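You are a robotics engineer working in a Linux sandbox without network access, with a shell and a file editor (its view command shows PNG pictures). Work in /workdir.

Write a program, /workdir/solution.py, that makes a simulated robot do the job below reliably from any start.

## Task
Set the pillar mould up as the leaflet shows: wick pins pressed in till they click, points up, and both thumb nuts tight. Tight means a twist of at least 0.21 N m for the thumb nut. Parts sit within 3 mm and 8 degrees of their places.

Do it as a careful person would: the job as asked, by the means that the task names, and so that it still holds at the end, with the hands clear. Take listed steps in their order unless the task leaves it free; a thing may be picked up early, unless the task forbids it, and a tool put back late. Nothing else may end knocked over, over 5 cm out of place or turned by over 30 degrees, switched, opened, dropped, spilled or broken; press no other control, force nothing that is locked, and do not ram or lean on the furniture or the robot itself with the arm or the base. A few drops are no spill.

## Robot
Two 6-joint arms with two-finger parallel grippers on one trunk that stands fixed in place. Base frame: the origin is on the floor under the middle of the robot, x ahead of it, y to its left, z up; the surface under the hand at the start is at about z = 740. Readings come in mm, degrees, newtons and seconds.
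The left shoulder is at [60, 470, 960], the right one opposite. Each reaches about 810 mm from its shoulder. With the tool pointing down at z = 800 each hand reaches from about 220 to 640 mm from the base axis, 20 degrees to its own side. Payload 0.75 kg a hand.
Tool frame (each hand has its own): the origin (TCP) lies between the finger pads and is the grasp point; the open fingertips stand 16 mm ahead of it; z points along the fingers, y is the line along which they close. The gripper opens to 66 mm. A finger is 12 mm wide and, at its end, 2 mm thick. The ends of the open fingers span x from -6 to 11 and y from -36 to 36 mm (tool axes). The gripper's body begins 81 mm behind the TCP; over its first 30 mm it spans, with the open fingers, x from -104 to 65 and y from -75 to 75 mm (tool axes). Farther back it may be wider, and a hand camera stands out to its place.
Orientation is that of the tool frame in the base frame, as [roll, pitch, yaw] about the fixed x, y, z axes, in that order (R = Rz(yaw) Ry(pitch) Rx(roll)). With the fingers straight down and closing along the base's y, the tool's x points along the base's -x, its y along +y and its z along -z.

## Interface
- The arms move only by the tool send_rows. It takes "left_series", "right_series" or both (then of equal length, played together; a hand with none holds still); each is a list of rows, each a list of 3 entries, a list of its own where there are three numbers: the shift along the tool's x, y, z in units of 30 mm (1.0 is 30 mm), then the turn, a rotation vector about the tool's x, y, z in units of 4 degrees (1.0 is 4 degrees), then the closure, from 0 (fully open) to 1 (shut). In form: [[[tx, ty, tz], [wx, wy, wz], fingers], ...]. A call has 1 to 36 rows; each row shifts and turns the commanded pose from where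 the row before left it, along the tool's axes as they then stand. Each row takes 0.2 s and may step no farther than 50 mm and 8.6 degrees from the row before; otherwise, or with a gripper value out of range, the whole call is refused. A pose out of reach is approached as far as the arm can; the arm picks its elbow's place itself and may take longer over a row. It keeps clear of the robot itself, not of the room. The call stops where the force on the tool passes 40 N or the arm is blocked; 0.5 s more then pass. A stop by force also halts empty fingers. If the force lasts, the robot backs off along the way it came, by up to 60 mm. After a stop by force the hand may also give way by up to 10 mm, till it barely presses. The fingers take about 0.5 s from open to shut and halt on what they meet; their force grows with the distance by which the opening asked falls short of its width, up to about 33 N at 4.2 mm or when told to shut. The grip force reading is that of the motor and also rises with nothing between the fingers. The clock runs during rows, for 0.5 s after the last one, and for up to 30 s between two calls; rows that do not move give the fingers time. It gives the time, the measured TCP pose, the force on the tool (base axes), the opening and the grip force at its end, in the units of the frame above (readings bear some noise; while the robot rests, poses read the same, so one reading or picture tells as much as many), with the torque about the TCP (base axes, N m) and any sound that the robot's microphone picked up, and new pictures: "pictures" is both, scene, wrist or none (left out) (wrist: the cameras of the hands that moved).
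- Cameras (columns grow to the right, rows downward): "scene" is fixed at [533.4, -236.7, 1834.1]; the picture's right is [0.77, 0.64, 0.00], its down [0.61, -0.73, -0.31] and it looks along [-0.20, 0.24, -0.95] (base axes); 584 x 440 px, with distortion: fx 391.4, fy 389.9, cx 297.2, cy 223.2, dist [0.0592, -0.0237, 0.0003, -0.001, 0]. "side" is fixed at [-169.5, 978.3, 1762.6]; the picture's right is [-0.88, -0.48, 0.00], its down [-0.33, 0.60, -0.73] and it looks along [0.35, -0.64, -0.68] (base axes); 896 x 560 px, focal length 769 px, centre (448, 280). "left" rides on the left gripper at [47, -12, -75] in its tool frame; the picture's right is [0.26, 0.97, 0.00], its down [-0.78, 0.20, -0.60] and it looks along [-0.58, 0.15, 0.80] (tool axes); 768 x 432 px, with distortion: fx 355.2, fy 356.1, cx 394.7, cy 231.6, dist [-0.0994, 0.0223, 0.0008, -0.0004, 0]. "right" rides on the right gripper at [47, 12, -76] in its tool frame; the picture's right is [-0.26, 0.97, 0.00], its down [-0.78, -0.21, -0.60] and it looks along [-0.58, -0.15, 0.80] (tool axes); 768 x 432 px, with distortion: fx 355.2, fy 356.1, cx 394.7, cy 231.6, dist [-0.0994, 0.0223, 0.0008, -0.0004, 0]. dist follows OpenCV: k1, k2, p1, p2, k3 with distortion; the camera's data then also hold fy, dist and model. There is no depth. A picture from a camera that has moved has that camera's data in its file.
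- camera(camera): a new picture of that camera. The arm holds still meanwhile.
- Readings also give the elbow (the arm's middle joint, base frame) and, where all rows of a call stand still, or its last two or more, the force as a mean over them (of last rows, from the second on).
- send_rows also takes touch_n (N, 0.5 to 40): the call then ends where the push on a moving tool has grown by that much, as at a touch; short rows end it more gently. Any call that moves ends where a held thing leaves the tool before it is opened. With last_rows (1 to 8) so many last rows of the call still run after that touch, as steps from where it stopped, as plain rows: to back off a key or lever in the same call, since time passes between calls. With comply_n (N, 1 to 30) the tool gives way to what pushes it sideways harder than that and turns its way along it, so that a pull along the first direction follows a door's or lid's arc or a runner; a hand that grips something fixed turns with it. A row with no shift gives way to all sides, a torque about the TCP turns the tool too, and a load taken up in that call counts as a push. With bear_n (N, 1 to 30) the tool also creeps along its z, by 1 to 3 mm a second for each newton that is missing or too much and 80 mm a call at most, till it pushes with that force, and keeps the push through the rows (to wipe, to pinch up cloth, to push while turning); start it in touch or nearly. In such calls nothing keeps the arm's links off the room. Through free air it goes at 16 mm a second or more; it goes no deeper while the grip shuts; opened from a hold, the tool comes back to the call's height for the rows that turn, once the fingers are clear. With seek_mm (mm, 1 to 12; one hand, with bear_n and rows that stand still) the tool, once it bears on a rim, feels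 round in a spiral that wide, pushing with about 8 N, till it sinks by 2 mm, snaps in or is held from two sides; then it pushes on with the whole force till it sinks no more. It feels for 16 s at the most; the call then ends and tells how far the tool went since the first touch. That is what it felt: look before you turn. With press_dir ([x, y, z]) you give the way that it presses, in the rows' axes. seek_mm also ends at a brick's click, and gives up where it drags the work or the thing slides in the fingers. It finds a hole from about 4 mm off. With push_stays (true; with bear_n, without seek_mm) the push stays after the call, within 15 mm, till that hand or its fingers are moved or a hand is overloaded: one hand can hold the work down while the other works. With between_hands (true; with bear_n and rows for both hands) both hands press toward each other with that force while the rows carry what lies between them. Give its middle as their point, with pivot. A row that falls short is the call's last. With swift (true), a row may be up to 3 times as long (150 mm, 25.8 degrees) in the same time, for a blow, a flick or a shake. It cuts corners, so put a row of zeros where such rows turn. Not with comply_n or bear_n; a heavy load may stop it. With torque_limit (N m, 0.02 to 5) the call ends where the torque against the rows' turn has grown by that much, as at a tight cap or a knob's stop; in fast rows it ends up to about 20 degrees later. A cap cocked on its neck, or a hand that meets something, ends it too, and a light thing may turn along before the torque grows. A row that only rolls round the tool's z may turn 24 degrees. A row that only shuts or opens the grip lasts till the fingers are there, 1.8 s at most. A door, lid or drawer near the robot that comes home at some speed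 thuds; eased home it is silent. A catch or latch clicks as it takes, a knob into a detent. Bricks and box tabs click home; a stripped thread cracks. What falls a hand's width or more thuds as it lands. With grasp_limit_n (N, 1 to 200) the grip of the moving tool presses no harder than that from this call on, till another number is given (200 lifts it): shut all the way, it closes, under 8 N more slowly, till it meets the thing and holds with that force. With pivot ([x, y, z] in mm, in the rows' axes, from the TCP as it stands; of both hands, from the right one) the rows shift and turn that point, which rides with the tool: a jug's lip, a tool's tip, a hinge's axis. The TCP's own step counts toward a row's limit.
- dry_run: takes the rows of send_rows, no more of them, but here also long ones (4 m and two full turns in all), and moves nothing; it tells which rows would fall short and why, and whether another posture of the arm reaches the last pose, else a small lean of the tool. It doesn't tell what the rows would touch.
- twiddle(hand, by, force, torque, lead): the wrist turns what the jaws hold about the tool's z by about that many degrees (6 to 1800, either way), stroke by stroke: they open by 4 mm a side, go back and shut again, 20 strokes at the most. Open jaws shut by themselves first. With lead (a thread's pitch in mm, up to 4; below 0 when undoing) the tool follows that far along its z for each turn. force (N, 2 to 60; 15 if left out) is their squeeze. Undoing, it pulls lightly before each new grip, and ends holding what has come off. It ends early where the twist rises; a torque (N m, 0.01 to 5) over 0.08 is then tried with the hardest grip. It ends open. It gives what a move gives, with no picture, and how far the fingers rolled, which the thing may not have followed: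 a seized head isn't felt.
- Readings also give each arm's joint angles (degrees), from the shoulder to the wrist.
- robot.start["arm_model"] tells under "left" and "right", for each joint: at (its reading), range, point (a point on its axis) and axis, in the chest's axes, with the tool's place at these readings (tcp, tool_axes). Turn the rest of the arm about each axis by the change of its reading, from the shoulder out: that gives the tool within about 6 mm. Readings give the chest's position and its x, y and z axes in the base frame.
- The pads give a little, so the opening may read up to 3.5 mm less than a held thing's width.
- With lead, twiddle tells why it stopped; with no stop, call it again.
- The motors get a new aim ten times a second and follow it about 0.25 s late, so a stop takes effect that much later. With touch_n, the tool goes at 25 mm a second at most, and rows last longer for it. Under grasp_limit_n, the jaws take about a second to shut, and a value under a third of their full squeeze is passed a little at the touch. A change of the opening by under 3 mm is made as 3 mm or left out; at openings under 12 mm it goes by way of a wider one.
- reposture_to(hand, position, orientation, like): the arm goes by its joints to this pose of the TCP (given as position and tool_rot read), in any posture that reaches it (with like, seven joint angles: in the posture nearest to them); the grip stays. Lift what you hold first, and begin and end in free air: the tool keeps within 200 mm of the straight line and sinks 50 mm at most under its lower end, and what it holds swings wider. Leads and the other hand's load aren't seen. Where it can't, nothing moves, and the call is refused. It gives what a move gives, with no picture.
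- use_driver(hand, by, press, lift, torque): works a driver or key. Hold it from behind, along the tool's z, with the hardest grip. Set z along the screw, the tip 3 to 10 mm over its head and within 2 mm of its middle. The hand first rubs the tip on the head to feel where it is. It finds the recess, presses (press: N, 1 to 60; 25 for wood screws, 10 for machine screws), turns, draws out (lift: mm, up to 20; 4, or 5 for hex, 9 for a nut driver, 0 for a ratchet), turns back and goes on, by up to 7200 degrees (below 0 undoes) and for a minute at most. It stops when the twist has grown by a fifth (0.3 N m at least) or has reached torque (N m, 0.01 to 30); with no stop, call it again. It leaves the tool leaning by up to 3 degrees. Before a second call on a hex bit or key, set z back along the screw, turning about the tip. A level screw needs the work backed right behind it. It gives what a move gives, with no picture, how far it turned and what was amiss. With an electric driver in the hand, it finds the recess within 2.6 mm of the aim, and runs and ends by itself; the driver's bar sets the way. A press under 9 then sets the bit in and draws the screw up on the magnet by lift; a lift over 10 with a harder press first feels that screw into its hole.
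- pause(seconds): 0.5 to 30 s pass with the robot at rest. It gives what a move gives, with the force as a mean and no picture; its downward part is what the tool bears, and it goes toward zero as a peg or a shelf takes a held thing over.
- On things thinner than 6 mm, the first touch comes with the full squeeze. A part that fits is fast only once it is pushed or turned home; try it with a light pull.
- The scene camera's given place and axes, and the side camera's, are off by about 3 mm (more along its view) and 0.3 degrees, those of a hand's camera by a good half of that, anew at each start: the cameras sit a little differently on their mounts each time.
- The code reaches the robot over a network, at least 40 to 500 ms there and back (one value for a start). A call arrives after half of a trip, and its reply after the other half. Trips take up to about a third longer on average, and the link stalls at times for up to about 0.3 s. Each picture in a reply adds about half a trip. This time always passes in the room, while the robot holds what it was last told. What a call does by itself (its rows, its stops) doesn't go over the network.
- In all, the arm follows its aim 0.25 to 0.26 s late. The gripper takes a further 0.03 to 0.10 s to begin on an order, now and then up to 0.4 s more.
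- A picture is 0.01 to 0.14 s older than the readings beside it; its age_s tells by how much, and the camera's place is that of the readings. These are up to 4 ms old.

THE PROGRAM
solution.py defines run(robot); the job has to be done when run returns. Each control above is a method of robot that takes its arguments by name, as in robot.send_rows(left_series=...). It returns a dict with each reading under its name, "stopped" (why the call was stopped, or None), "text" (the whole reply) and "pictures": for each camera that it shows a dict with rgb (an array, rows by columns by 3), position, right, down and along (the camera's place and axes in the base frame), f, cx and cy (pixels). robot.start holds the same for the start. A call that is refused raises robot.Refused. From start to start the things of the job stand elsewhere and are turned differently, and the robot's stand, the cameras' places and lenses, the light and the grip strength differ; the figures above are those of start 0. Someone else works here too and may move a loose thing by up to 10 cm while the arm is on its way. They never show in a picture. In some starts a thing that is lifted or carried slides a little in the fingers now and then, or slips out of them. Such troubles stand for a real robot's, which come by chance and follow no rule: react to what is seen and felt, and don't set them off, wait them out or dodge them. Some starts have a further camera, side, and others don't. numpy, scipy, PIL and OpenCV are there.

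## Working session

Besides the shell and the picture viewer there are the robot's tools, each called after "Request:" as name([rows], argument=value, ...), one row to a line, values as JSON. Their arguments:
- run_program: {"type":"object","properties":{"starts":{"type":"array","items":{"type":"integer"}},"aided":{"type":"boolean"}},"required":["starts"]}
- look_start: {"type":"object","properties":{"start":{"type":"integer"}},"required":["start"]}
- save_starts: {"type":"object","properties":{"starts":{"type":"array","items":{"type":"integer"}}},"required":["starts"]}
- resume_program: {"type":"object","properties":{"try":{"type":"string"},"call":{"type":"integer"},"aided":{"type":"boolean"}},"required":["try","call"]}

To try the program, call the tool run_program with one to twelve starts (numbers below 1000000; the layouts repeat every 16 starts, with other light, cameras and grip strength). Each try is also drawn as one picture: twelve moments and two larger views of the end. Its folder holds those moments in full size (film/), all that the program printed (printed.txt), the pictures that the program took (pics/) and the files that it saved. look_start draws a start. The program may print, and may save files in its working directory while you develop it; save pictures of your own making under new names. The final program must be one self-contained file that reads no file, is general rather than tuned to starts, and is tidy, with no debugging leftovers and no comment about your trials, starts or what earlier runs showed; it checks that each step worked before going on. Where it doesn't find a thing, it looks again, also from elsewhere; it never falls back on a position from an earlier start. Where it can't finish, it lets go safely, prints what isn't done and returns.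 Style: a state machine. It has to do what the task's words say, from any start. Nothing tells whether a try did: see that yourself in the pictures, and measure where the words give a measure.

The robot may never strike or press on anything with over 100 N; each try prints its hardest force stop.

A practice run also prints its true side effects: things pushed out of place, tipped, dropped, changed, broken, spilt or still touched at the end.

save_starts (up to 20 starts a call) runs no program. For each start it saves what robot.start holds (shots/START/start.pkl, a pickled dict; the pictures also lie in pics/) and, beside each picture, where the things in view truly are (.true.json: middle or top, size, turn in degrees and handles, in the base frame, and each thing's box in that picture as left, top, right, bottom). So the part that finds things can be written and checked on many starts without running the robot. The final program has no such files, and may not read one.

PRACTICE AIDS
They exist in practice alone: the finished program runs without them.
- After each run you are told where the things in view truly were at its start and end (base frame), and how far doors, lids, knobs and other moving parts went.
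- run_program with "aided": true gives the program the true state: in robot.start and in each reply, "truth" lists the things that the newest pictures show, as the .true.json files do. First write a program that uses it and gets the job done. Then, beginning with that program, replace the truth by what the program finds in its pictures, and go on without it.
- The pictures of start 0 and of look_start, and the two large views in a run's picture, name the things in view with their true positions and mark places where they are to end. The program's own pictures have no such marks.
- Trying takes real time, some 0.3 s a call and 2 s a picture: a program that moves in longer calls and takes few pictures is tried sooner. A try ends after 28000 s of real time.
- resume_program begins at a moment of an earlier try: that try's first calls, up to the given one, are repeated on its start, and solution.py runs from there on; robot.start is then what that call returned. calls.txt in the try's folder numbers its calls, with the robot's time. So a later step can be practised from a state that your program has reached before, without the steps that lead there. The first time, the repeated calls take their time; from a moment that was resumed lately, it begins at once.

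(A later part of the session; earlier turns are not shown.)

```bash
cd /workdir && wc -l src/*.py && cat src/00_head.py src/10_models.py src/20_vision.py
```

```text
  165 src/00_head.py
   99 src/10_models.py
  175 src/20_vision.py
   41 src/25_held.py
  212 src/30_arm.py
  150 src/40_room.py
   90 src/45_survey.py
   30 src/50_calibrate.py
  168 src/55_plan.py
  368 src/60_skills.py
  175 src/80_job.py
 1673 total
"""Sets up the pillar mould: wick pins, tubes, bridge bar, washers and thumb nuts.

Lengths are in mm and angles in degrees. Poses are 4 x 4 matrices; a_b maps frame b into frame a.
"""
import enum
import itertools
import re

import cv2
import numpy as np
from scipy.optimize import least_squares
from scipy.spatial import ConvexHull
from scipy.spatial.transform import Rotation


# ---------------------------------------------------------------- geometry

X_AXIS, Y_AXIS, Z_AXIS = np.eye(3)


def rot(vector):
    return Rotation.from_rotvec(np.asarray(vector, float), degrees=True).as_matrix()


def rotvec(matrix):
    return Rotation.from_matrix(matrix).as_rotvec(degrees=True)


def rot_y(angle):
    c, s = np.cos(np.radians(angle)), np.sin(np.radians(angle))
    return np.array([[c, 0, s], [0, 1, 0], [-s, 0, c]])


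def rot_z(angle):
    c, s = np.cos(np.radians(angle)), np.sin(np.radians(angle))
    return np.array([[c, -s, 0], [s, c, 0], [0, 0, 1]])


def pose(position=(0, 0, 0), rotation=None):
    out = np.eye(4)
    out[:3, 3] = position
    if rotation is not None:
        out[:3, :3] = rotation
    return out


def inv(a_b):
    return pose(-a_b[:3, :3].T @ a_b[:3, 3], a_b[:3, :3].T)


def apply(a_b, points):
    return np.asarray(points, float) @ a_b[:3, :3].T + a_b[:3, 3]


def unit(vector):
    vector = np.asarray(vector, float)
    return vector / (np.linalg.norm(vector, axis=-1, keepdims=True) + 1e-12)


def norm(vector):
    return float(np.linalg.norm(vector))


def wrap(angle, period=360.0):
    return (angle + period / 2) % period - period / 2


def bearing(vector):
    return float(np.degrees(np.arctan2(vector[1], vector[0])))


def heading(angle):
    return np.array([np.cos(np.radians(angle)), np.sin(np.radians(angle)), 0.0])


def yaw_of(a_b):
    return bearing(a_b[:3, 0])


def twist_of(a_b):
    return np.r_[a_b[:3, 3], rotvec(a_b[:3, :3])]


def from_twist(twist):
    return pose(twist[:3], rot(twist[3:]))


def raised(a_b, height):
    return pose((0, 0, height)) @ a_b


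def at_height(a_b, height):
    return raised(a_b, height - a_b[2, 3])


def levelled(a_b):
    return pose(a_b[:3, 3], rot_z(yaw_of(a_b)))


def lean_of(a_b):
    return float(np.degrees(np.arccos(np.clip(a_b[2, 2], -1, 1))))


def ring(radius, z, sides=32, phase=0.0, x=0.0, y=0.0):
    angles = np.radians(phase + np.arange(sides) * 360.0 / sides)
    return np.c_[x + radius * np.cos(angles), y + radius * np.sin(angles), np.full(sides, float(z))]


def prism(levels, **how):
    """Corners of a solid with the given (radius, height) levels."""
    return np.vstack([ring(radius, z, **how) for radius, z in levels])


def box(xs, ys, zs):
    return np.array(list(itertools.product(xs, ys, zs)), float)


class Shape:
    """A convex solid or a flat convex face.

    tint weighs the colours that are stronger inside it; its outline counts between the given heights.
    """

    def __init__(self, corners, tint=None, heights=(-np.inf, np.inf)):
        self.corners, self.heights = np.asarray(corners, float), heights
        self.tint = None if tint is None else np.asarray(tint, np.float32)
        self.centre = self.corners.mean(0)
        self.flat = np.ptp(self.corners[:, 2]) < 1e-6
        if self.flat:
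            index = np.arange(len(self.corners))
            self.edges = np.c_[index, np.roll(index, -1)]
            return
        hull = ConvexHull(self.corners)
        planes = hull.equations
        creases = [(np.delete(hull.simplices[face], k), face, other)
                   for face, others in enumerate(hull.neighbors) for k, other in enumerate(others)
                   if face < other and planes[face, :3] @ planes[other, :3] < 1 - 1e-6]
        self.edges = np.array([crease[0] for crease in creases])
        self.sides = np.array([(planes[face], planes[other]) for _, face, other in creases])
        self.planes = np.unique(planes.round(5), axis=0)

    def outline(self, eye, spacing):
        """Points of the outline as seen from eye, spacing radians apart, as (edges, fractions)."""
        edges = self.edges
        if not self.flat:
            front = self.sides @ np.r_[eye, 1] > 0
            edges = edges[front[:, 0] != front[:, 1]]
        spans = np.linalg.norm(unit(self.corners[edges[:, 0]] - eye) - unit(self.corners[edges[:, 1]] - eye), axis=1)
        ends = np.cumsum(spans)
        marks = np.arange(spacing / 2, ends[-1] if len(ends) else 0, spacing)
        index = np.searchsorted(ends, marks)
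        return edges[index], 1 - (ends[index] - marks) / spans[index]

    def hides(self, eye, points, margin):
        """Which points are seen through this solid, when it is grown by margin."""
        start = self.planes[:, :3] @ eye + self.planes[:, 3] - margin
        slope = (points - eye) @ self.planes[:, :3].T
        crossing = -start / np.where(np.abs(slope) < 1e-9, 1e-9, slope)
        enter = np.where(slope < 0, crossing, 0).max(1)
        leave = np.where(slope >= 0, crossing, 1).min(1)
        return np.maximum(enter, 0) < np.minimum(leave, 1)

    def distance(self, points):
        """How far points are outside (a lower bound), or below zero inside."""
        return (points @ self.planes[:, :3].T + self.planes[:, 3]).max(-1)


# ---------------------------------------------------------------- the things and the gripper

TABLE = 740.0
DARK, WHITE = (-0.33, -0.33, -0.33), (0.1, 0.2, 0.7)
RED, BLUE, WOOD, YELLOW = (0.7, -0.35, -0.35), (-0.6, 0.0, 0.4), (0.8, 0.0, -1.0), (0.25, 0.25, -1.0)


def fingers(opening):
    """The two finger ends and their mounts, in the tool frame."""
    end = np.vstack([box((-1.8, 8.1), (0, 1.9), [15.7]), box((-19.9, 17.8), (5, 26.2), [-35.3])])
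    mount = np.vstack([box((-20, 18), (5, 27), [-35]), box((-26, 27), (6, 33), [-47]), box((-30, 33), (6.5, 33), [-62])])
    return [Shape((corners + (0, opening / 2, 0)) * (1, side, 1), DARK) for corners in (end, mount) for side in (-1, 1)]


PLATE_TOP, SEAT_TOP, SHOULDER, POST_TOP = 18.0, 30.0, 103.5, 139.0
SEAT_X = {"square": -72.0, "round": 0.0, "hexagonal": 72.0}
POST_X = (-122.0, 122.0)
SECTION = {"square": (4, 45.0), "round": (48, 0.0), "hexagonal": (6, 30.0)}
SEAT_RADIUS = {"square": 18.9, "round": 21.9, "hexagonal": 20.9}


def section(kind, levels, x=0.0):
    """A prism with a tube's cross-section; the levels give the distance from its axis to its walls."""
    sides, phase = SECTION[kind]
    return prism([(radius / np.cos(np.pi / sides), z) for radius, z in levels], sides=sides, phase=phase, x=x)


PLATE = Shape(box((-145, 145), (-44.9, 44.9), (0, 16.8)), DARK, (16.7, 20))
SEATS = {kind: Shape(section(kind, [(radius, 18.6), (radius, 27.2), (radius - 3, 30.4)], SEAT_X[kind]), RED)
         for kind, radius in SEAT_RADIUS.items()}
BORES = {kind: Shape(ring(2.2, 27.4, 24, x=x), (-0.7, 0, 0)) for kind, x in SEAT_X.items()}
PILLARS = [Shape(prism([(8.9, PLATE_TOP), (8.9, SHOULDER)], x=x), None, (50, 200)) for x in POST_X]
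STUDS = [Shape(prism([(4, SHOULDER), (4, 137.8), (3, POST_TOP)], x=x), None, (118, 200)) for x in POST_X]


GRIPPER = [Shape(box((-104, 65), (-75, 75), (-200, -81))), Shape(box((-35, 70), (-68, 68), (-81, -60)))]


class Model:
    """A kind of thing: the solids that it fills and the outlines that it is known by.

    It looks the same after a turn by period. Seen whole, at least the share plainness of its outline shows.
    """

    def __init__(self, name, solids, marks, period=360.0, plainness=0.75):
        self.name, self.solids, self.marks, self.period, self.plainness = name, solids, marks, period, plainness
        points = np.vstack([np.linspace(a, b, int(norm(b - a) / 6) + 2)
                            for solid in solids for a, b in solid.corners[solid.edges]])
        self.cloud = points[np.unique((points / 3).round(), axis=0, return_index=True)[1]]
        self.radius = np.linalg.norm(points, axis=1).max()
        self.height = points[:, 2].max()


class Part(Model):
    """A kind of part that goes onto the base.

    It is held at the height grip, across width, by a tool that leans by up to tilt, and comes free of its holder
    at lift. It is brought down from hover above its site, and at entry it meets its guide, which forgives leeway.
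    """

    def __init__(self, name, solids, faces, period, grip, width, tilt, lift, hover, entry, leeway):
        super().__init__(name, solids, solids[:1] + faces, period, 0.55)
        self.grip, self.width, self.tilt, self.lift = grip, width, tilt, lift
        self.highest, self.entry, self.leeway = hover, entry, leeway

    def hover(self, tilt):
        """A pin hovers just so high that the hand's camera sees its end against the bare plate behind the seat."""
        return min(self.highest, 36 / np.tan(np.radians(max(tilt, 0) + 18.5))) if self is PIN else self.highest


BASE = Model("base", [PLATE, *SEATS.values(), *PILLARS, *STUDS], [*SEATS.values(), *BORES.values(), PLATE, *PILLARS, *STUDS])
TUBES = {kind: Part(kind + " tube", [Shape(section(kind, [(radius + 2.5, 0), (radius + 2.5, 85)]))],
                    [Shape(section(kind, [(radius + 0.45, 85)]), DARK)], period=max(360 / SECTION[kind][0], 15),
                    grip=78, width=2 * radius + 5, tilt=0, lift=20, hover=122, entry=11, leeway=3)
         for kind, radius in SEAT_RADIUS.items()}
PIN = Part("wick pin", [Shape(prism([(2, 0), (2, 104), (0.6, 110)], sides=16))], [],
           period=15, grip=64, width=4, tilt=15, lift=38, hover=106, entry=10.5, leeway=2)
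PIN_ENDS = [Shape(PIN.solids[0].corners, None, heights) for heights in ((-1, 40), (76, 111))]
BAR = Part("bridge bar", [Shape(box((-138, 138), (-11, 11), (0, 10)), BLUE)],
           [Shape(ring(2.75, 10, x=x)) for x in SEAT_X.values()] + [Shape(ring(4.6, 10, x=x)) for x in POST_X],
           period=180, grip=12, width=22, tilt=25, lift=25, hover=60, entry=35.5, leeway=1.3)
WASHER = Part("washer", [Shape(prism([(11.1, 0), (11.1, 4)]))], [Shape(ring(4.45, 4))],
              period=15, grip=14, width=22, tilt=40, lift=20, hover=66, entry=25.5, leeway=1.3)
NUT = Part("thumb nut", [Shape(prism([(14.85, 5), (14.85, 16)]), YELLOW), Shape(prism([(8, 0), (8, 5)], sides=12))],
           [Shape(ring(4.2, 16))], period=15, grip=16, width=29, tilt=40, lift=22, hover=58, entry=14.5, leeway=1.1)
NUT_START, NUT_HOME = 124.5, 117.5
PIN_X = (-50.0, 0.0, 50.0)
BRICK = Shape(box((-79.8, 79.8), (-24.7, 24.7), (0, 34)), WOOD)
BLOCK = Model("pin block", [BRICK], [BRICK] + [Shape(ring(4, 34, x=x), DARK) for x in PIN_X], 180)
PLANK = Shape(box((-110, 110), (-75, 75), (0, 12)), WOOD)
PEG_X = {WASHER: (-81.0, -27.0), NUT: (27.0, 81.0)}
BOARD = Model("parts board", [PLANK] + [Shape(box((x - 8, x + 8), (15, 72), (12, 26))) for x in (-95, 95)]
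              + [Shape(prism([(6, 12), (6, 22)], sides=8, x=x, y=-40)) for xs in PEG_X.values() for x in xs], [PLANK])
PAGE = Shape(np.vstack([box((-210, 210), (-99, -98), [6]), box((-210, 210), (47, 48), [265])]), WHITE)
LEAFLET = Model("leaflet", [Shape(np.vstack([box((-210, 210), (-100, 97), [0]), PAGE.corners]))], [PAGE])
STOCK = {BLOCK: [(PIN, (x, 0, 8)) for x in PIN_X],
         BOARD: [(BAR, (0, 45, 26))] + [(part, (x, -40, 22)) for part, xs in PEG_X.items() for x in xs]}


# ---------------------------------------------------------------- pictures and outline fitting

class View:
    """A picture with its lens, its camera's place and, as sets of corners, the parts of the robot that may be in it."""

    def __init__(self, picture, robot_parts=()):
        self.robot_parts = list(robot_parts)
        self.rgb = np.asarray(picture["rgb"], np.float32)
        self.size = np.array(self.rgb.shape[1::-1])
        self.focal = np.array([picture["f"], picture.get("fy", picture["f"])], float)
        self.middle = np.array([picture["cx"], picture["cy"]], float) - 0.5
        self.dist = np.array(picture.get("dist", np.zeros(5)), float)
        left, _, right = np.linalg.svd(np.array([picture["right"], picture["down"], picture["along"]], float).T)
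        self.place = pose(picture["position"], left @ right)
        self.blurred = {}

    def project(self, points):
        x, y = np.moveaxis(points[..., :2] / np.maximum(points[..., 2:], 1e-3), -1, 0)
        k1, k2, p1, p2, k3 = self.dist
        r2 = np.minimum(x * x + y * y, 2.5)
        gain = 1 + r2 * (k1 + r2 * (k2 + r2 * k3))
        x, y = np.clip(x, -5, 5), np.clip(y, -5, 5)
        return np.stack([x * gain + 2 * p1 * x * y + p2 * (r2 + 2 * x * x),
                         y * gain + p1 * (r2 + 2 * y * y) + 2 * p2 * x * y], -1) * self.focal + self.middle

    def rays(self, pixels):
        matrix = np.array([[self.focal[0], 0, self.middle[0]], [0, self.focal[1], self.middle[1]], [0, 0, 1]])
        flat = cv2.undistortPointsIter(np.asarray(pixels, float).reshape(-1, 1, 2), matrix, self.dist, None, None,
                                       (cv2.TERM_CRITERIA_COUNT, 20, 0)).reshape(-1, 2)
        return np.c_[flat, np.ones(len(flat))]

    def shows(self, pixels, border=3):
        return np.all((pixels > border) & (pixels < self.size - 1 - border), -1)

    def colours(self, pixels, blur=0.0):
        if blur not in self.blurred:
            self.blurred[blur] = cv2.GaussianBlur(self.rgb, (0, 0), blur) if blur else self.rgb
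        count = pixels.size // 2
        grid = np.resize(pixels.astype(np.float32), (count // 256 + 1, 256, 2))
        values = cv2.remap(self.blurred[blur], grid, None, cv2.INTER_LINEAR, borderMode=cv2.BORDER_REPLICATE)
        return values.reshape(-1, 3)[:count].reshape(pixels.shape[:-1] + (3,))


class Outline:
    """The visible outline of some shapes: points in the thing's frame, their pixels and outward normals.

    covers lists (cam_frame, shape) for every solid that may stand in front, with no pose for the thing's own.
    """

    def __init__(self, view, cam_thing, shapes, covers, spacing=4.0, margin=1.2):
        eye = inv(cam_thing)[:3, 3]
        parts = []
        for number, shape in enumerate(shapes):
            edges, share = shape.outline(eye, spacing / view.focal[0])
            first, second = shape.corners[edges[:, 0]], shape.corners[edges[:, 1]]
            near, far = np.linalg.norm(first - eye, axis=1), np.linalg.norm(second - eye, axis=1)
            share = share * near / (share * near + (1 - share) * far)
            tint = np.zeros(3) if shape.tint is None else shape.tint
            part = np.c_[first + (second - first) * share[:, None], unit(second - first),
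                         np.tile(np.r_[shape.centre, tint, number], (len(share), 1)), edges, share]
            parts.append(part[(part[:, 2] > shape.heights[0]) & (part[:, 2] < shape.heights[1])])
        table = np.vstack(parts)
        seen = apply(cam_thing, table[:, :3])
        keep = (seen[:, 2] > 15) & view.shows(view.project(seen))
        for cam_cover, cover in covers:
            own = [k for k, shape in enumerate(shapes) if cam_cover is None and cover.distance(shape.centre) < 0.01]
            ask = np.flatnonzero(keep & ~np.isin(table[:, 12], own))
            cover_cam = inv(cam_thing if cam_cover is None else cam_cover)
            keep[ask] = ~cover.hides(cover_cam[:3, 3], apply(cover_cam, seen[ask]), margin)
        self.table = table = table[keep]
        self.points, self.tints, self.owner = table[:, :3], table[:, 9:12].astype(np.float32), table[:, 12].astype(int)
        self.pixels = view.project(apply(cam_thing, self.points))
        along = unit(view.project(apply(cam_thing, self.points + 0.05 * table[:, 3:6])) - self.pixels)
        inward = view.project(apply(cam_thing, self.points + 0.01 * (table[:, 6:9] - self.points))) - self.pixels
        normals = np.c_[along[:, 1], -along[:, 0]]
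        self.normals = normals * -np.sign((normals * inward).sum(1, keepdims=True))

    def contrast(self, change):
        """How well colour changes (inside minus outside, one row for each point) suit the shapes."""
        plain = ~self.tints.any(1)[:, None]
        return np.where(plain, np.sqrt((change * change).sum(-1) / 3), np.einsum("nkc,nc->nk", change, self.tints))

    def edges(self, view, reach):
        """Offset along each normal to the best edge, and that edge's strength (0 where there is none)."""
        step, gap = (0.5, 4) if reach <= 6 else (1.0, 3)
        offsets = np.arange(-reach - gap * step / 2, reach + gap * step / 2 + 0.01, step)
        along = self.normals[:, ::-1] * (1, -1)
        grid = self.pixels[:, None] + offsets[None, :, None] * self.normals[:, None]
        profile = sum(view.colours(grid + k * along[:, None], 0.6) for k in (-1.2, 0, 1.2)) / 3
        strength = self.contrast(profile[:, :-gap] - profile[:, gap:])
        offsets = (offsets[:-gap] + offsets[gap:])[1:-1] / 2
        before, here, after = strength[:, :-2], strength[:, 1:-1], strength[:, 2:]
        peaks = np.where((here > before) & (here >= after) & (here > 0), here, 0)
        best = (np.sqrt(peaks) * np.exp(-0.5 * (offsets / reach) ** 2)).argmax(1)
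        rows = np.arange(len(best))
        before, here, after = before[rows, best], here[rows, best], after[rows, best]
        shift = np.clip(0.5 * (after - before) / np.maximum(2 * here - before - after, 1e-6), -0.5, 0.5)
        return offsets[best] + step * shift, peaks[rows, best]


class Fit:
    """A fitted pose, with the share and number of outline points that lie on an edge of the picture."""

    def __init__(self, cam_thing, hits=(), owner=(), spread=None):
        self.pose = cam_thing
        self.hits, self.owner = np.asarray(hits, bool), np.asarray(owner, int)
        self.count = int(self.hits.sum())
        self.share = self.count / max(len(self.hits), 1)
        self.spread = np.eye(6) * 1e4 if spread is None else spread

    def good(self, share=0.6, count=25):
        return self.share >= share and self.count >= count

    def only(self, numbers):
        mine = np.isin(self.owner, numbers)
        return Fit(self.pose, self.hits[mine], self.owner[mine], self.spread)


def sweep(view, cam_thing, shapes, covers, radius, turns=(0,), pixels=3.0, frame=np.eye(4)):
    """Best pose on a grid of shifts in the x-y plane of a frame on the thing, and of turns about its z."""
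    best, plane = (-np.inf, cam_thing), (cam_thing @ frame)[:3, :3]
    for turn in turns:
        start = cam_thing @ frame @ pose(rotation=rot_z(turn)) @ inv(frame)
        outline = Outline(view, start, shapes, covers, 4.0)
        if len(outline.points) > 160:
            outline = Outline(view, start, shapes, covers, len(outline.points) / 35)
        if len(outline.points) < 8:
            continue
        seen = apply(start, outline.points)
        step = pixels * np.median(seen[:, 2]) / view.focal[0]
        line = np.arange(-np.ceil(radius / step), np.ceil(radius / step) + 1) * step
        shifts = box(line, line, [0])
        shifts = shifts[np.linalg.norm(shifts, axis=1) <= radius + step / 2]
        grid = view.project((seen[:, None] + (shifts @ plane.T)[None]).astype(np.float32))
        across = 0.9 * pixels * outline.normals[:, None]
        blur = round(0.45 * pixels, 1)
        strength = outline.contrast(view.colours(grid - across, blur) - view.colours(grid + across, blur))
        score = (strength / (np.abs(strength) + 20) * view.shows(grid, 0)).sum(0) / (len(seen) + 8)
        score *= 1 - 0.15 * (np.linalg.norm(shifts, axis=1) / radius) ** 2
        if score.max() > best[0]:
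            best = (score.max(), pose(plane @ shifts[score.argmax()]) @ start)
    return best[1]


def fit_outline(view, start, shapes, covers, prior, slack, reaches=(12, 7, 4, 2.5), frame=np.eye(4), faint=5.0):
    """Fits the shapes' outline to the picture's edges, from start.

    slack tells how far the pose may differ from prior, along and about the axes of a frame on the thing.
    """
    carry = np.kron(np.eye(2), frame[:3, :3].T)
    carry[:3, 3:] = frame[:3, :3].T @ np.radians(np.cross(np.eye(3), frame[:3, 3])).T
    carry /= np.asarray(slack, float)[:, None]
    cam_thing, stiffness = start, carry.T @ carry
    for reach in reaches:
        outline = Outline(view, cam_thing, shapes, covers, 3.0 if reach < 5 else 5.0)
        if len(outline.points) < 6:
            return Fit(cam_thing)
        offsets, strength = outline.edges(view, reach)
        goal = (outline.pixels * outline.normals).sum(1) + offsets
        trust = np.clip(strength / (3 * faint), 0, 1) ** 2 * (strength > faint)
        for scale in (reach / 2, reach / 3, reach / 4, reach / 5):
            seen = apply(cam_thing, outline.points)
            here = (view.project(seen) * outline.normals).sum(1)
            slopes = np.stack([(view.project(seen + 0.01 * axis) * outline.normals).sum(1) - here
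                               for axis in cam_thing[:3, :3].T], 1) / 0.01
            slopes = np.c_[slopes, np.radians(np.cross(outline.points, slopes))]
            miss = goal - here
            weight = trust / (1 + (miss / (1.5 * scale)) ** 2) ** 2 / (2 * scale) ** 2
            normal = slopes.T @ (slopes * weight[:, None]) + stiffness
            change = np.linalg.solve(normal, slopes.T @ (weight * miss) + stiffness @ twist_of(inv(cam_thing) @ prior))
            cam_thing = cam_thing @ from_twist(change)
    hits = (np.abs(miss - slopes @ change) < 1.2) & (strength > faint)
    return Fit(cam_thing, hits, outline.owner, np.linalg.inv(normal))
```

```bash
cd /workdir && cat src/25_held.py src/30_arm.py src/40_room.py
```

```text
# ---------------------------------------------------------------- a part between the fingers

def fit_between_pads(view, prior, pads, marks, covers, swing):
    """The best fit of a held part, which can only slide and swing in the x-y plane of pads."""
    starts = [prior] + [sweep(view, prior, marks, covers, radius, turns, pixels, pads)
                        for radius, turns, pixels in ((3, (0,), 2.0), (14, (0,), 3.0), (14, range(-12, 13, 3), 3.0))]
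    fits = [fit_outline(view, start, marks, covers, start, (1.5, 1.5, 0.3, 0.2, 0.2, swing), (6, 4, 2.5, 2.5), pads)
            for start in starts]
    return max(fits, key=lambda fit: fit.share - 0.03 * fits.index(fit))


def pin_end(view, cam_pin):
    """Follows a held pin from the fingers on, as a stripe that differs from both its sides. Gives the ray to its end."""
    neck, foot = view.project(apply(cam_pin, [(0, 0, 28), (0, 0, 0)]))
    along = unit(foot - neck)
    line = neck + np.arange(0, norm(foot - neck) + 50, 0.5)[:, None] * along
    across = (np.arange(-6, 7)[:, None] + (-10, 10, -2.5, 0, 2.5))[..., None] * along[::-1] * (1, -1)
    beside, on = np.split(view.colours(line[:, None, None] + across, 0.6), [2], 2)
    contrast = np.abs(on - np.clip(on, beside.min(2, keepdims=True), beside.max(2, keepdims=True))).sum(3).mean(2).max(1)
    level = np.clip(np.median(contrast[:30]) / 3, 15, 30)
    last = np.cumsum(np.minimum(contrast, 2.2 * level) - level).argmax()
    return view.rays(line[last])[0] if 6 < last < len(line) - 6 else None


def fit_held_pin(view, prior, pads, ray):
    """A pin's upper end tells how far it has slid, and the ray to its lower end how far it has swung."""
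    fit = fit_between_pads(view, prior, pads, PIN_ENDS[1:], [], 0.1)
    cam_pin, top = fit.pose, pose((0, 0, 100))
    if ray is None:
        return fit
    for marks, swing, reaches in ((PIN_ENDS[1:], 0.1, (6, 4, 2.5)), (PIN_ENDS, 0.4, (2.5, 2.5))):
        for _ in range(3):
            eye, beyond = apply(inv(cam_pin), [(0, 0, 0), ray])
            spot = eye + (beyond - eye) * eye[2] / (eye[2] - beyond[2])
            miss = (spot @ pads[:3, 0] - 2) * pads[:3, 0]
            cam_pin = cam_pin @ top @ pose(rotation=rot(np.degrees(np.cross(miss, Z_AXIS)) / 100)) @ inv(top)
        fit = fit_outline(view, cam_pin, marks, [], cam_pin, (1, 1, 0.3, 0.3, 0.3, swing), reaches, pads)
        cam_pin = fit.pose
    return fit


# ---------------------------------------------------------------- one arm

DOWN = np.diag([-1.0, 1.0, -1.0])
UPPER_ARM, FOREARM, HAND = np.array([59.55, 0.0, 300.0]), 300.0, 199.7
JOINT_RANGE = np.array([[-170, 170], [-95, 68], [36, 165], [-165, 165], [8, 122], [-168, 168]])
JOINT_PLAY = np.array([0.3, 2.1, 0.8, 0.3, 0.3, 0.35])
JOINT_STIFFNESS = np.radians([130.0, 130.0, 231.0, 30.0, 70.0, 15.0])
FULL_OPENING, ARM_SPAN = 66.0, 578.0


class Trouble(Exception):
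    """A step did not work."""


class Arm:
    """Drives one arm. Friction lets each joint rest anywhere in a band about its aim; the aims make up for that."""

    def __init__(self, robot, side):
        self.robot, self.side = robot, side
        self.mirror = 1 if side == "right" else -1
        self.shoulder = np.array([60.0, -470.0 * self.mirror, 960.0])
        self.offsets = np.zeros(6)
        self.sag, self.play = np.array([0, 0.5, 0, 0, 0, 0]), JOINT_PLAY.copy()
        self.closure, self.load, self.hold, self.clicked = 0.0, None, None, False
        self.read(robot.start)
        self.aim = self.joints.copy()
        self.mount = inv(self.tool) @ View(robot.start["pictures"][side]).place

    def links(self, joints):
        """The elbow, the wrist and the tool's pose."""
        turn = rot_z(self.mirror * joints[0]) @ rot_y(joints[1])
        elbow = self.shoulder + turn @ UPPER_ARM
        turn = turn @ rot_y(joints[2])
        wrist = elbow + FOREARM * turn[:, 2]
        turn = turn @ rot_z(self.mirror * joints[3]) @ rot_y(joints[4]) @ rot_z(self.mirror * joints[5])
        return elbow, wrist, pose(wrist + HAND * turn[:, 2], turn)

    def forward(self, joints):
        return self.links(joints)[2]

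    def inverse(self, tool):
        """Joint angles for a pose; the elbow comes out straight where the pose is too far."""
        wrist = tool[:3, 3] - HAND * tool[:3, 2] - self.shoulder
        upper, crank = norm(UPPER_ARM), np.arctan2(UPPER_ARM[0], UPPER_ARM[2])
        bend = np.arccos(np.clip((wrist @ wrist - upper ** 2 - FOREARM ** 2) / (2 * upper * FOREARM), -1, 1))
        lean = np.arctan2(norm(wrist[:2]), wrist[2]) - np.arctan2(FOREARM * np.sin(bend), upper + FOREARM * np.cos(bend))
        rest = (rot_z(bearing(wrist)) @ rot_y(np.degrees(lean + bend))).T @ tool[:3, :3]
        return np.array([self.mirror * bearing(wrist), np.degrees(lean - crank), np.degrees(bend + crank),
                         self.mirror * bearing(rest[:2, 2]), np.degrees(np.arccos(np.clip(rest[2, 2], -1, 1))),
                         self.mirror * bearing((-rest[2, 0], rest[2, 1]))])

    def solve(self, tool):
        return self.inverse(tool) - self.offsets

    def reaches(self, tool, margin=0.0):
        """Whether the joints get to a pose with so many degrees to spare, and the hand is then off the robot's body."""
        joints = self.solve(tool)
        within = (joints > JOINT_RANGE[:, 0] + margin * np.array([1, 1, 2, 1, 1, 1])) & (joints < JOINT_RANGE[:, 1] - margin)
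        return bool(within.all() and tool[0, 3] > 150 and norm((tool[:3, 3] - self.shoulder)[:2]) > 150)

    def jacobian(self, joints):
        """Shift (mm) and turn (degrees) of the tool for a degree of each joint."""
        here = self.forward(joints)
        moved = [self.forward(joints + 0.01 * step) for step in np.eye(6)]
        return np.array([np.r_[there[:3, 3] - here[:3, 3], rotvec(there[:3, :3] @ here[:3, :3].T)] for there in moved]).T / 0.01

    @property
    def tool(self):
        return self.forward(self.joints + self.offsets)

    @property
    def cargo(self):
        return self.load and (self.load.model, self.hold)

    def bulk(self):
        """The corners of the fingers, the gripper with its camera, and the links."""
        joints, cube = [self.shoulder - 100 * Z_AXIS, *self.links(self.joints)[:2]], box(*[(-50, 50)] * 3)
        return ([apply(self.tool, solid.corners) for solid in fingers(self.opening) + GRIPPER]
                + [apply(self.tool @ self.mount, cube)] + [np.vstack([a + cube, b + cube]) for a, b in zip(joints, joints[1:])])

    def read(self, reply):
        turn = Rotation.from_euler("xyz", reply[self.side + "_tool_rot"], degrees=True).as_matrix()
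        self.joints = self.inverse(pose(reply[self.side + "_position"], turn))
        self.opening = reply[self.side + "_gripper_width"]
        self.twist = reply[self.side + "_wrist_torque"][2]

    def send_rows(self, rows, **options):
        """Tells whether all rows were run."""
        for first in range(0, len(rows), 36):
            reply = self.robot.send_rows(**{self.side + "_series": rows[first:first + 36]}, **options)
            self.read(reply)
            self.clicked |= bool(re.search("heard.*(snap|click)", reply["text"]))
            stopped = reply["stopped"] or "out of reach" in reply["text"]
            if stopped:
                self.aim = self.joints.copy()
            if self.load and not self.holds(self.load.model.width):
                raise Trouble("the %s slipped out" % self.load.model.name)
            if stopped:
                return False
        return True

    def holds(self, width):
        return -min(0.7 * width, 4.5) < self.opening - width < 2.5

    def send(self, aims):
        """Runs through joint aims, a row or more for each."""
        rows, last = [], self.forward(self.aim)
        for aim in aims:
            goal = self.forward(aim)
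            twist = twist_of(inv(last) @ goal)
            count = int(max(norm(twist[:3]) / 48, norm(twist[3:]) / 8.4)) + 1
            for step in range(count):
                shift = rot(-twist[3:] * step / count) @ twist[:3] / count
                rows.append([(shift / 30).tolist(), (twist[3:] / count / 4).tolist(), self.closure])
            last = goal
        self.aim = np.array(aims[-1])
        if not self.send_rows(rows):
            raise Trouble("the %s arm was stopped" % self.side)

    def roll(self, angle, step, **options):
        """Turns the last joint alone, clockwise as seen along the fingers."""
        count = int(abs(angle) / step) + 1
        self.aim[5] += self.mirror * angle
        return self.send_rows([[[0, 0, 0], [0, 0, turn / 4], self.closure] for turn in [float(angle) / count] * count + [0]], **options)

    def follow(self, path, learn=True):
        """Moves the joints along a path, taking up each joint's play before it has to turn."""
        start = last = self.joints
        lean = np.clip(2 * (self.aim + self.sag - self.joints) / self.play, -0.6, 0.6)
        aims = []
        for joints in path:
            lean, before = np.where(np.abs(joints - last) > 0.01, np.sign(joints - last), lean), lean
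            if not aims and (np.abs(lean - before) * self.play).max() > 1:
                aims.append(last - self.sag + 0.4 * lean * self.play)
            aims.append(joints - self.sag + 0.5 * lean * self.play)
            last = joints
        self.send(aims + aims[-1:])
        if learn:
            miss = (self.joints - last) * (np.abs(lean) == 1)
            if np.abs(last - start).max() > 4:
                self.sag += miss
            else:
                self.sag += 0.5 * miss
                self.play = np.clip(self.play - 0.4 * lean * miss, 0.5 * JOINT_PLAY, 1.7 * JOINT_PLAY)

    def nudge(self, goal, point=(0, 0, 0), slack=(0.3, 0.3, 1.0, 0.6, 0.6, 0.4)):
        """A small correction of the tool's point, by those joints that are worth the risk of moving them."""
        tool, slopes = self.tool, self.jacobian(self.joints + self.offsets)
        slopes[:3] += np.cross(np.radians(slopes[3:].T), tool[:3, :3] @ point).T
        slopes /= np.array(slack)[:, None]
        error = np.r_[apply(goal, point) - apply(tool, point), rotvec(goal[:3, :3] @ tool[:3, :3].T)] / slack
        lean = self.aim + self.sag - self.joints
        options = []
        for used in itertools.product((0, 1), repeat=6):
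            step = np.linalg.lstsq(slopes * used, error, rcond=None)[0] * used
            doubt = np.where(step * lean < 0, 0.05 + 0.06 * self.play, 0.04) * used
            options.append((norm(error - slopes @ step) ** 2 + norm(slopes * doubt) ** 2, step))
        self.follow([self.joints + min(options[1:], key=lambda option: option[0])[1]])

    def glide(self, goal, step=15.0, learn=True):
        """Moves the tool along a straight line."""
        start = self.tool
        twist = twist_of(inv(start) @ goal)
        count = int(max(norm(twist[:3]) / step, norm(twist[3:]) / 6)) + 1
        self.follow([self.solve(start @ from_twist(twist * (k + 1) / count)) for k in range(count)], learn)

    def settle(self, goal, point=(0, 0, 0), across=0.6, along=1.5, tries=8):
        """Nudges the tool's point to within so many mm of its goal, sideways and in height."""
        for _ in range(tries):
            miss = apply(goal, point) - apply(self.tool, point)
            if norm(miss[:2]) < across and abs(miss[2]) < along and norm(twist_of(inv(goal) @ self.tool)[3:]) < 1:
                return True
            self.nudge(goal, point, (across / 2, across / 2, along / 2, 0.5, 0.5, 0.4))
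        return False

    def swung(self, tool, point, height):
        """The pose that the tool gets when the shoulder alone brings its point to this height."""
        joints = self.inverse(tool)
        for _ in range(3):
            spot = apply(self.forward(joints), point)
            joints[1] += np.degrees((spot[2] - height) / norm((spot - self.shoulder)[:2]))
        return self.forward(joints)

    def line_up(self, goal, point, across=0.3, turn=0.6):
        """Nudges the tool till a swing of the shoulder alone, which has no side play, takes its point to goal."""
        for _ in range(10):
            above = self.swung(goal, point, apply(self.tool, point)[2])
            lean, twist = np.split(np.abs(twist_of(inv(above) @ self.tool)[3:]), [2])
            if norm(apply(above, point) - apply(self.tool, point)) < across and norm(lean) < 0.8 and twist < turn:
                break
            self.nudge(above, point, (across / 2, across / 2, 2, 0.5, 0.5, turn / 2))

    def press(self, goal, force):
        """Pushes down on what the tool rests on, and keeps the tool over goal."""
        joints = self.solve(at_height(goal, self.tool[2, 3]))
        slopes = self.jacobian(joints)
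        torque = -force * np.degrees(slopes[2]) / 1000
        lean = np.clip(np.linalg.solve(slopes, [0, 0, -20, 0, 0, 0]), -1, 1) * (force > 0)
        aim = joints - self.sag + 0.5 * lean * self.play + torque / JOINT_STIFFNESS
        self.send([(self.aim + aim) / 2, aim, aim])

    def grip(self, opening):
        self.closure, self.load = float(np.clip(1 - opening / FULL_OPENING, 0, 1)), None
        self.send([self.aim] * 2)

    def look(self):
        """A picture of the hand's camera, with the camera's corrected place."""
        view = View(self.robot.camera(camera=self.side)["pictures"][self.side], self.bulk()[:4])
        view.place = self.tool @ self.mount
        return view


# ---------------------------------------------------------------- the things on the table, and ways between them

class Thing:
    """A thing that stands on the table or rides on a carrier. It has no seat as long as its place is not known."""

    def __init__(self, model, seat=None, carrier=None):
        self.model = model
        self.put(seat, carrier)

    def put(self, seat, carrier=None):
        self.seat, self.carrier = seat, carrier
        self.foot = TABLE + (seat[2, 3] if carrier else 0)

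    @property
    def known(self):
        return (self.carrier or self).seat is not None

    @property
    def place(self):
        return self.carrier.place @ self.seat if self.carrier else self.seat

    @place.setter
    def place(self, place):
        self.seat = inv(self.carrier.place) @ place if self.carrier else place

    @property
    def position(self):
        return self.place[:3, 3]


def gap(a_b, solids_a, cloud_b, solids_b):
    """Distance between two groups of solids, with b's edges given as points."""
    cloud, corners = apply(a_b, cloud_b), apply(inv(a_b), np.vstack([solid.corners for solid in solids_a]))
    return min([solid.distance(cloud).min() for solid in solids_a] + [solid.distance(corners).min() for solid in solids_b])


def pointing(yaw, tilt=0.0):
    """Tool axes: the fingers point down, and by tilt towards the heading yaw, away from the camera's side."""
    return rot_z(yaw) @ rot_y(-tilt) @ DOWN


class Room:
    """What is known about the things, and moves of an arm that keep clear of them."""

    def __init__(self):
        self.inventory = [Thing(model) for model in (LEAFLET, BASE, BOARD, BLOCK, *TUBES.values())]
        self.leaflet, self.base, self.board, self.block = self.inventory[:4]
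        self.inventory += [Thing(part, pose(at), holder) for holder in (self.board, self.block) for part, at in STOCK[holder.model]]
        self.bounds = None

    @property
    def things(self):
        return [thing for thing in self.inventory if thing.known]

    def of(self, *models):
        return [thing for thing in self.things if thing.model in models]

    def spare(self, part):
        return [thing for thing in self.of(part) if thing.carrier is not self.base]

    def clearance(self, arm, tool, jaws, ignore=(), load=None):
        """Distance of the forearm, the gripper and a load (model, pose in the tool) from everything else."""
        elbow, wrist, _ = arm.links(arm.inverse(tool))
        forearm = np.linspace(elbow, wrist, 5)
        groups = [(tool, jaws + GRIPPER, 260.0)]
        if load:
            groups.append((tool @ load[1], load[0].solids, load[0].radius + 30))
        least = 100.0
        for place, solids, radius in groups:
            least = min(least, *(apply(place, solid.corners)[:, 2].min() - TABLE for solid in solids))
            for thing in self.things:
                if thing not in ignore and norm(thing.position - place[:3, 3]) < radius + thing.model.radius:
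                    least = min(least, gap(inv(place) @ thing.place, solids, thing.model.cloud, thing.model.solids))
                    if thing.model is LEAFLET:
                        least = min(least, thing.model.solids[0].distance(apply(inv(thing.place), forearm)).min() - 45)
        return least

    def routes(self, arm, goal):
        """Ever wider ways to goal, as lists of joint angles."""
        def above(tool, height, back):
            inward = unit((arm.shoulder - tool[:3, 3]) * (1, 1, 0))
            tool = pose(inward * back) @ raised(tool, max(height - tool[2, 3], 0))
            for _ in range(20):
                if arm.solve(tool)[2] < JOINT_RANGE[2, 0]:
                    tool = pose(inward * 8) @ tool
            return arm.solve(tool)

        low = min(arm.tool[2, 3], goal[2, 3])
        if norm(goal[:2, 3] - arm.tool[:2, 3]) < 30:
            yield [arm.joints, arm.solve(goal)]
        else:
            low = max(low, TABLE + POST_TOP + 15 + max(16, arm.load.model.grip if arm.load else 0))
        for back, height in itertools.product((0, 70, 140), np.arange(low, max(1100, low + 50), 40)):
            yield [arm.joints, above(arm.tool, height, back), above(goal, height, back), arm.solve(goal)]

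    def travel(self, arm, goal, margin=18.0):
        jaws, ends = fingers(arm.opening), np.array([arm.tool[:3, 3], goal[:3, 3]])
        best, best_path = margin / 3, None
        for route in self.routes(arm, goal):
            path = np.vstack([np.linspace(a, b, int(np.abs((b - a) / (1.5, 1.5, 2, 3, 3, 3.5)).max()) + 2)[1:]
                              for a, b in zip(route, route[1:])])
            least = margin
            for joints in path[np.argsort(np.arange(len(path)) % 5, kind="stable")]:
                tool = arm.forward(joints + arm.offsets)
                allowance = max(0.0, margin - 0.3 * np.linalg.norm(ends - tool[:3, 3], axis=1).min())
                least = min(least, self.clearance(arm, tool, jaws, [arm.load], arm.cargo) + allowance)
                if least <= best:
                    break
            if least > best:
                best, best_path = least, path
            if best >= margin:
                break
        if best_path is None:
            raise Trouble("no clear way for the %s arm" % arm.side)
        arm.follow(list(best_path[::-1][::2][::-1]))

    def covers(self, view, arm, target):
        """Every solid that may hide the target in this view, with its pose in the camera's frame."""
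        cam_room = inv(view.place)
        found = [(inv(arm.mount), solid) for solid in fingers(arm.opening)] if arm else []
        for thing in self.things:
            place = inv(arm.mount) @ arm.hold if arm and thing is arm.load else cam_room @ thing.place
            found += [(None if thing is target else place, solid) for solid in thing.model.solids]
        return found

    def sight(self, view, arm, thing, radius=10.0, turns=(0,), slack=(6, 6, 1.5, 0.3, 0.3, 4), pivot=np.eye(4), share=0.6):
        """Finds a standing thing near its known place, and notes where it is. Tells how well it fits, or 0."""
        cam_room, known, marks = inv(view.place), thing.place, thing.model.marks
        if radius:
            prior = cam_room @ at_height(levelled(known), thing.foot)
            thing.place = view.place @ sweep(view, prior, marks, self.covers(view, arm, thing), radius, turns,
                                             2.0 if radius < 15 else 3.0, pivot)
        start = cam_room @ thing.place
        fit = fit_outline(view, start, marks, self.covers(view, arm, thing), start, slack, (7, 4, 2.5, 2.5))
        thing.place = view.place @ fit.pose if fit.good(share) else known
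        return fit.share * fit.good(share)

    def identify(self, view, arm, things, place):
        """Notes which of the things, if any, stands at about this place."""
        results = []
        for thing in things:
            before, turns = thing.seat, range(-12, 13, 3) if thing.model.period >= 180 else np.arange(0, thing.model.period, 7.5)
            thing.put(place)
            results.append((self.sight(view, arm, thing, 24, turns, share=thing.model.plainness), thing.place, thing))
            thing.put(before)
        share, place, thing = max(results, key=lambda result: result[0])
        if share:
            thing.put(place)
```

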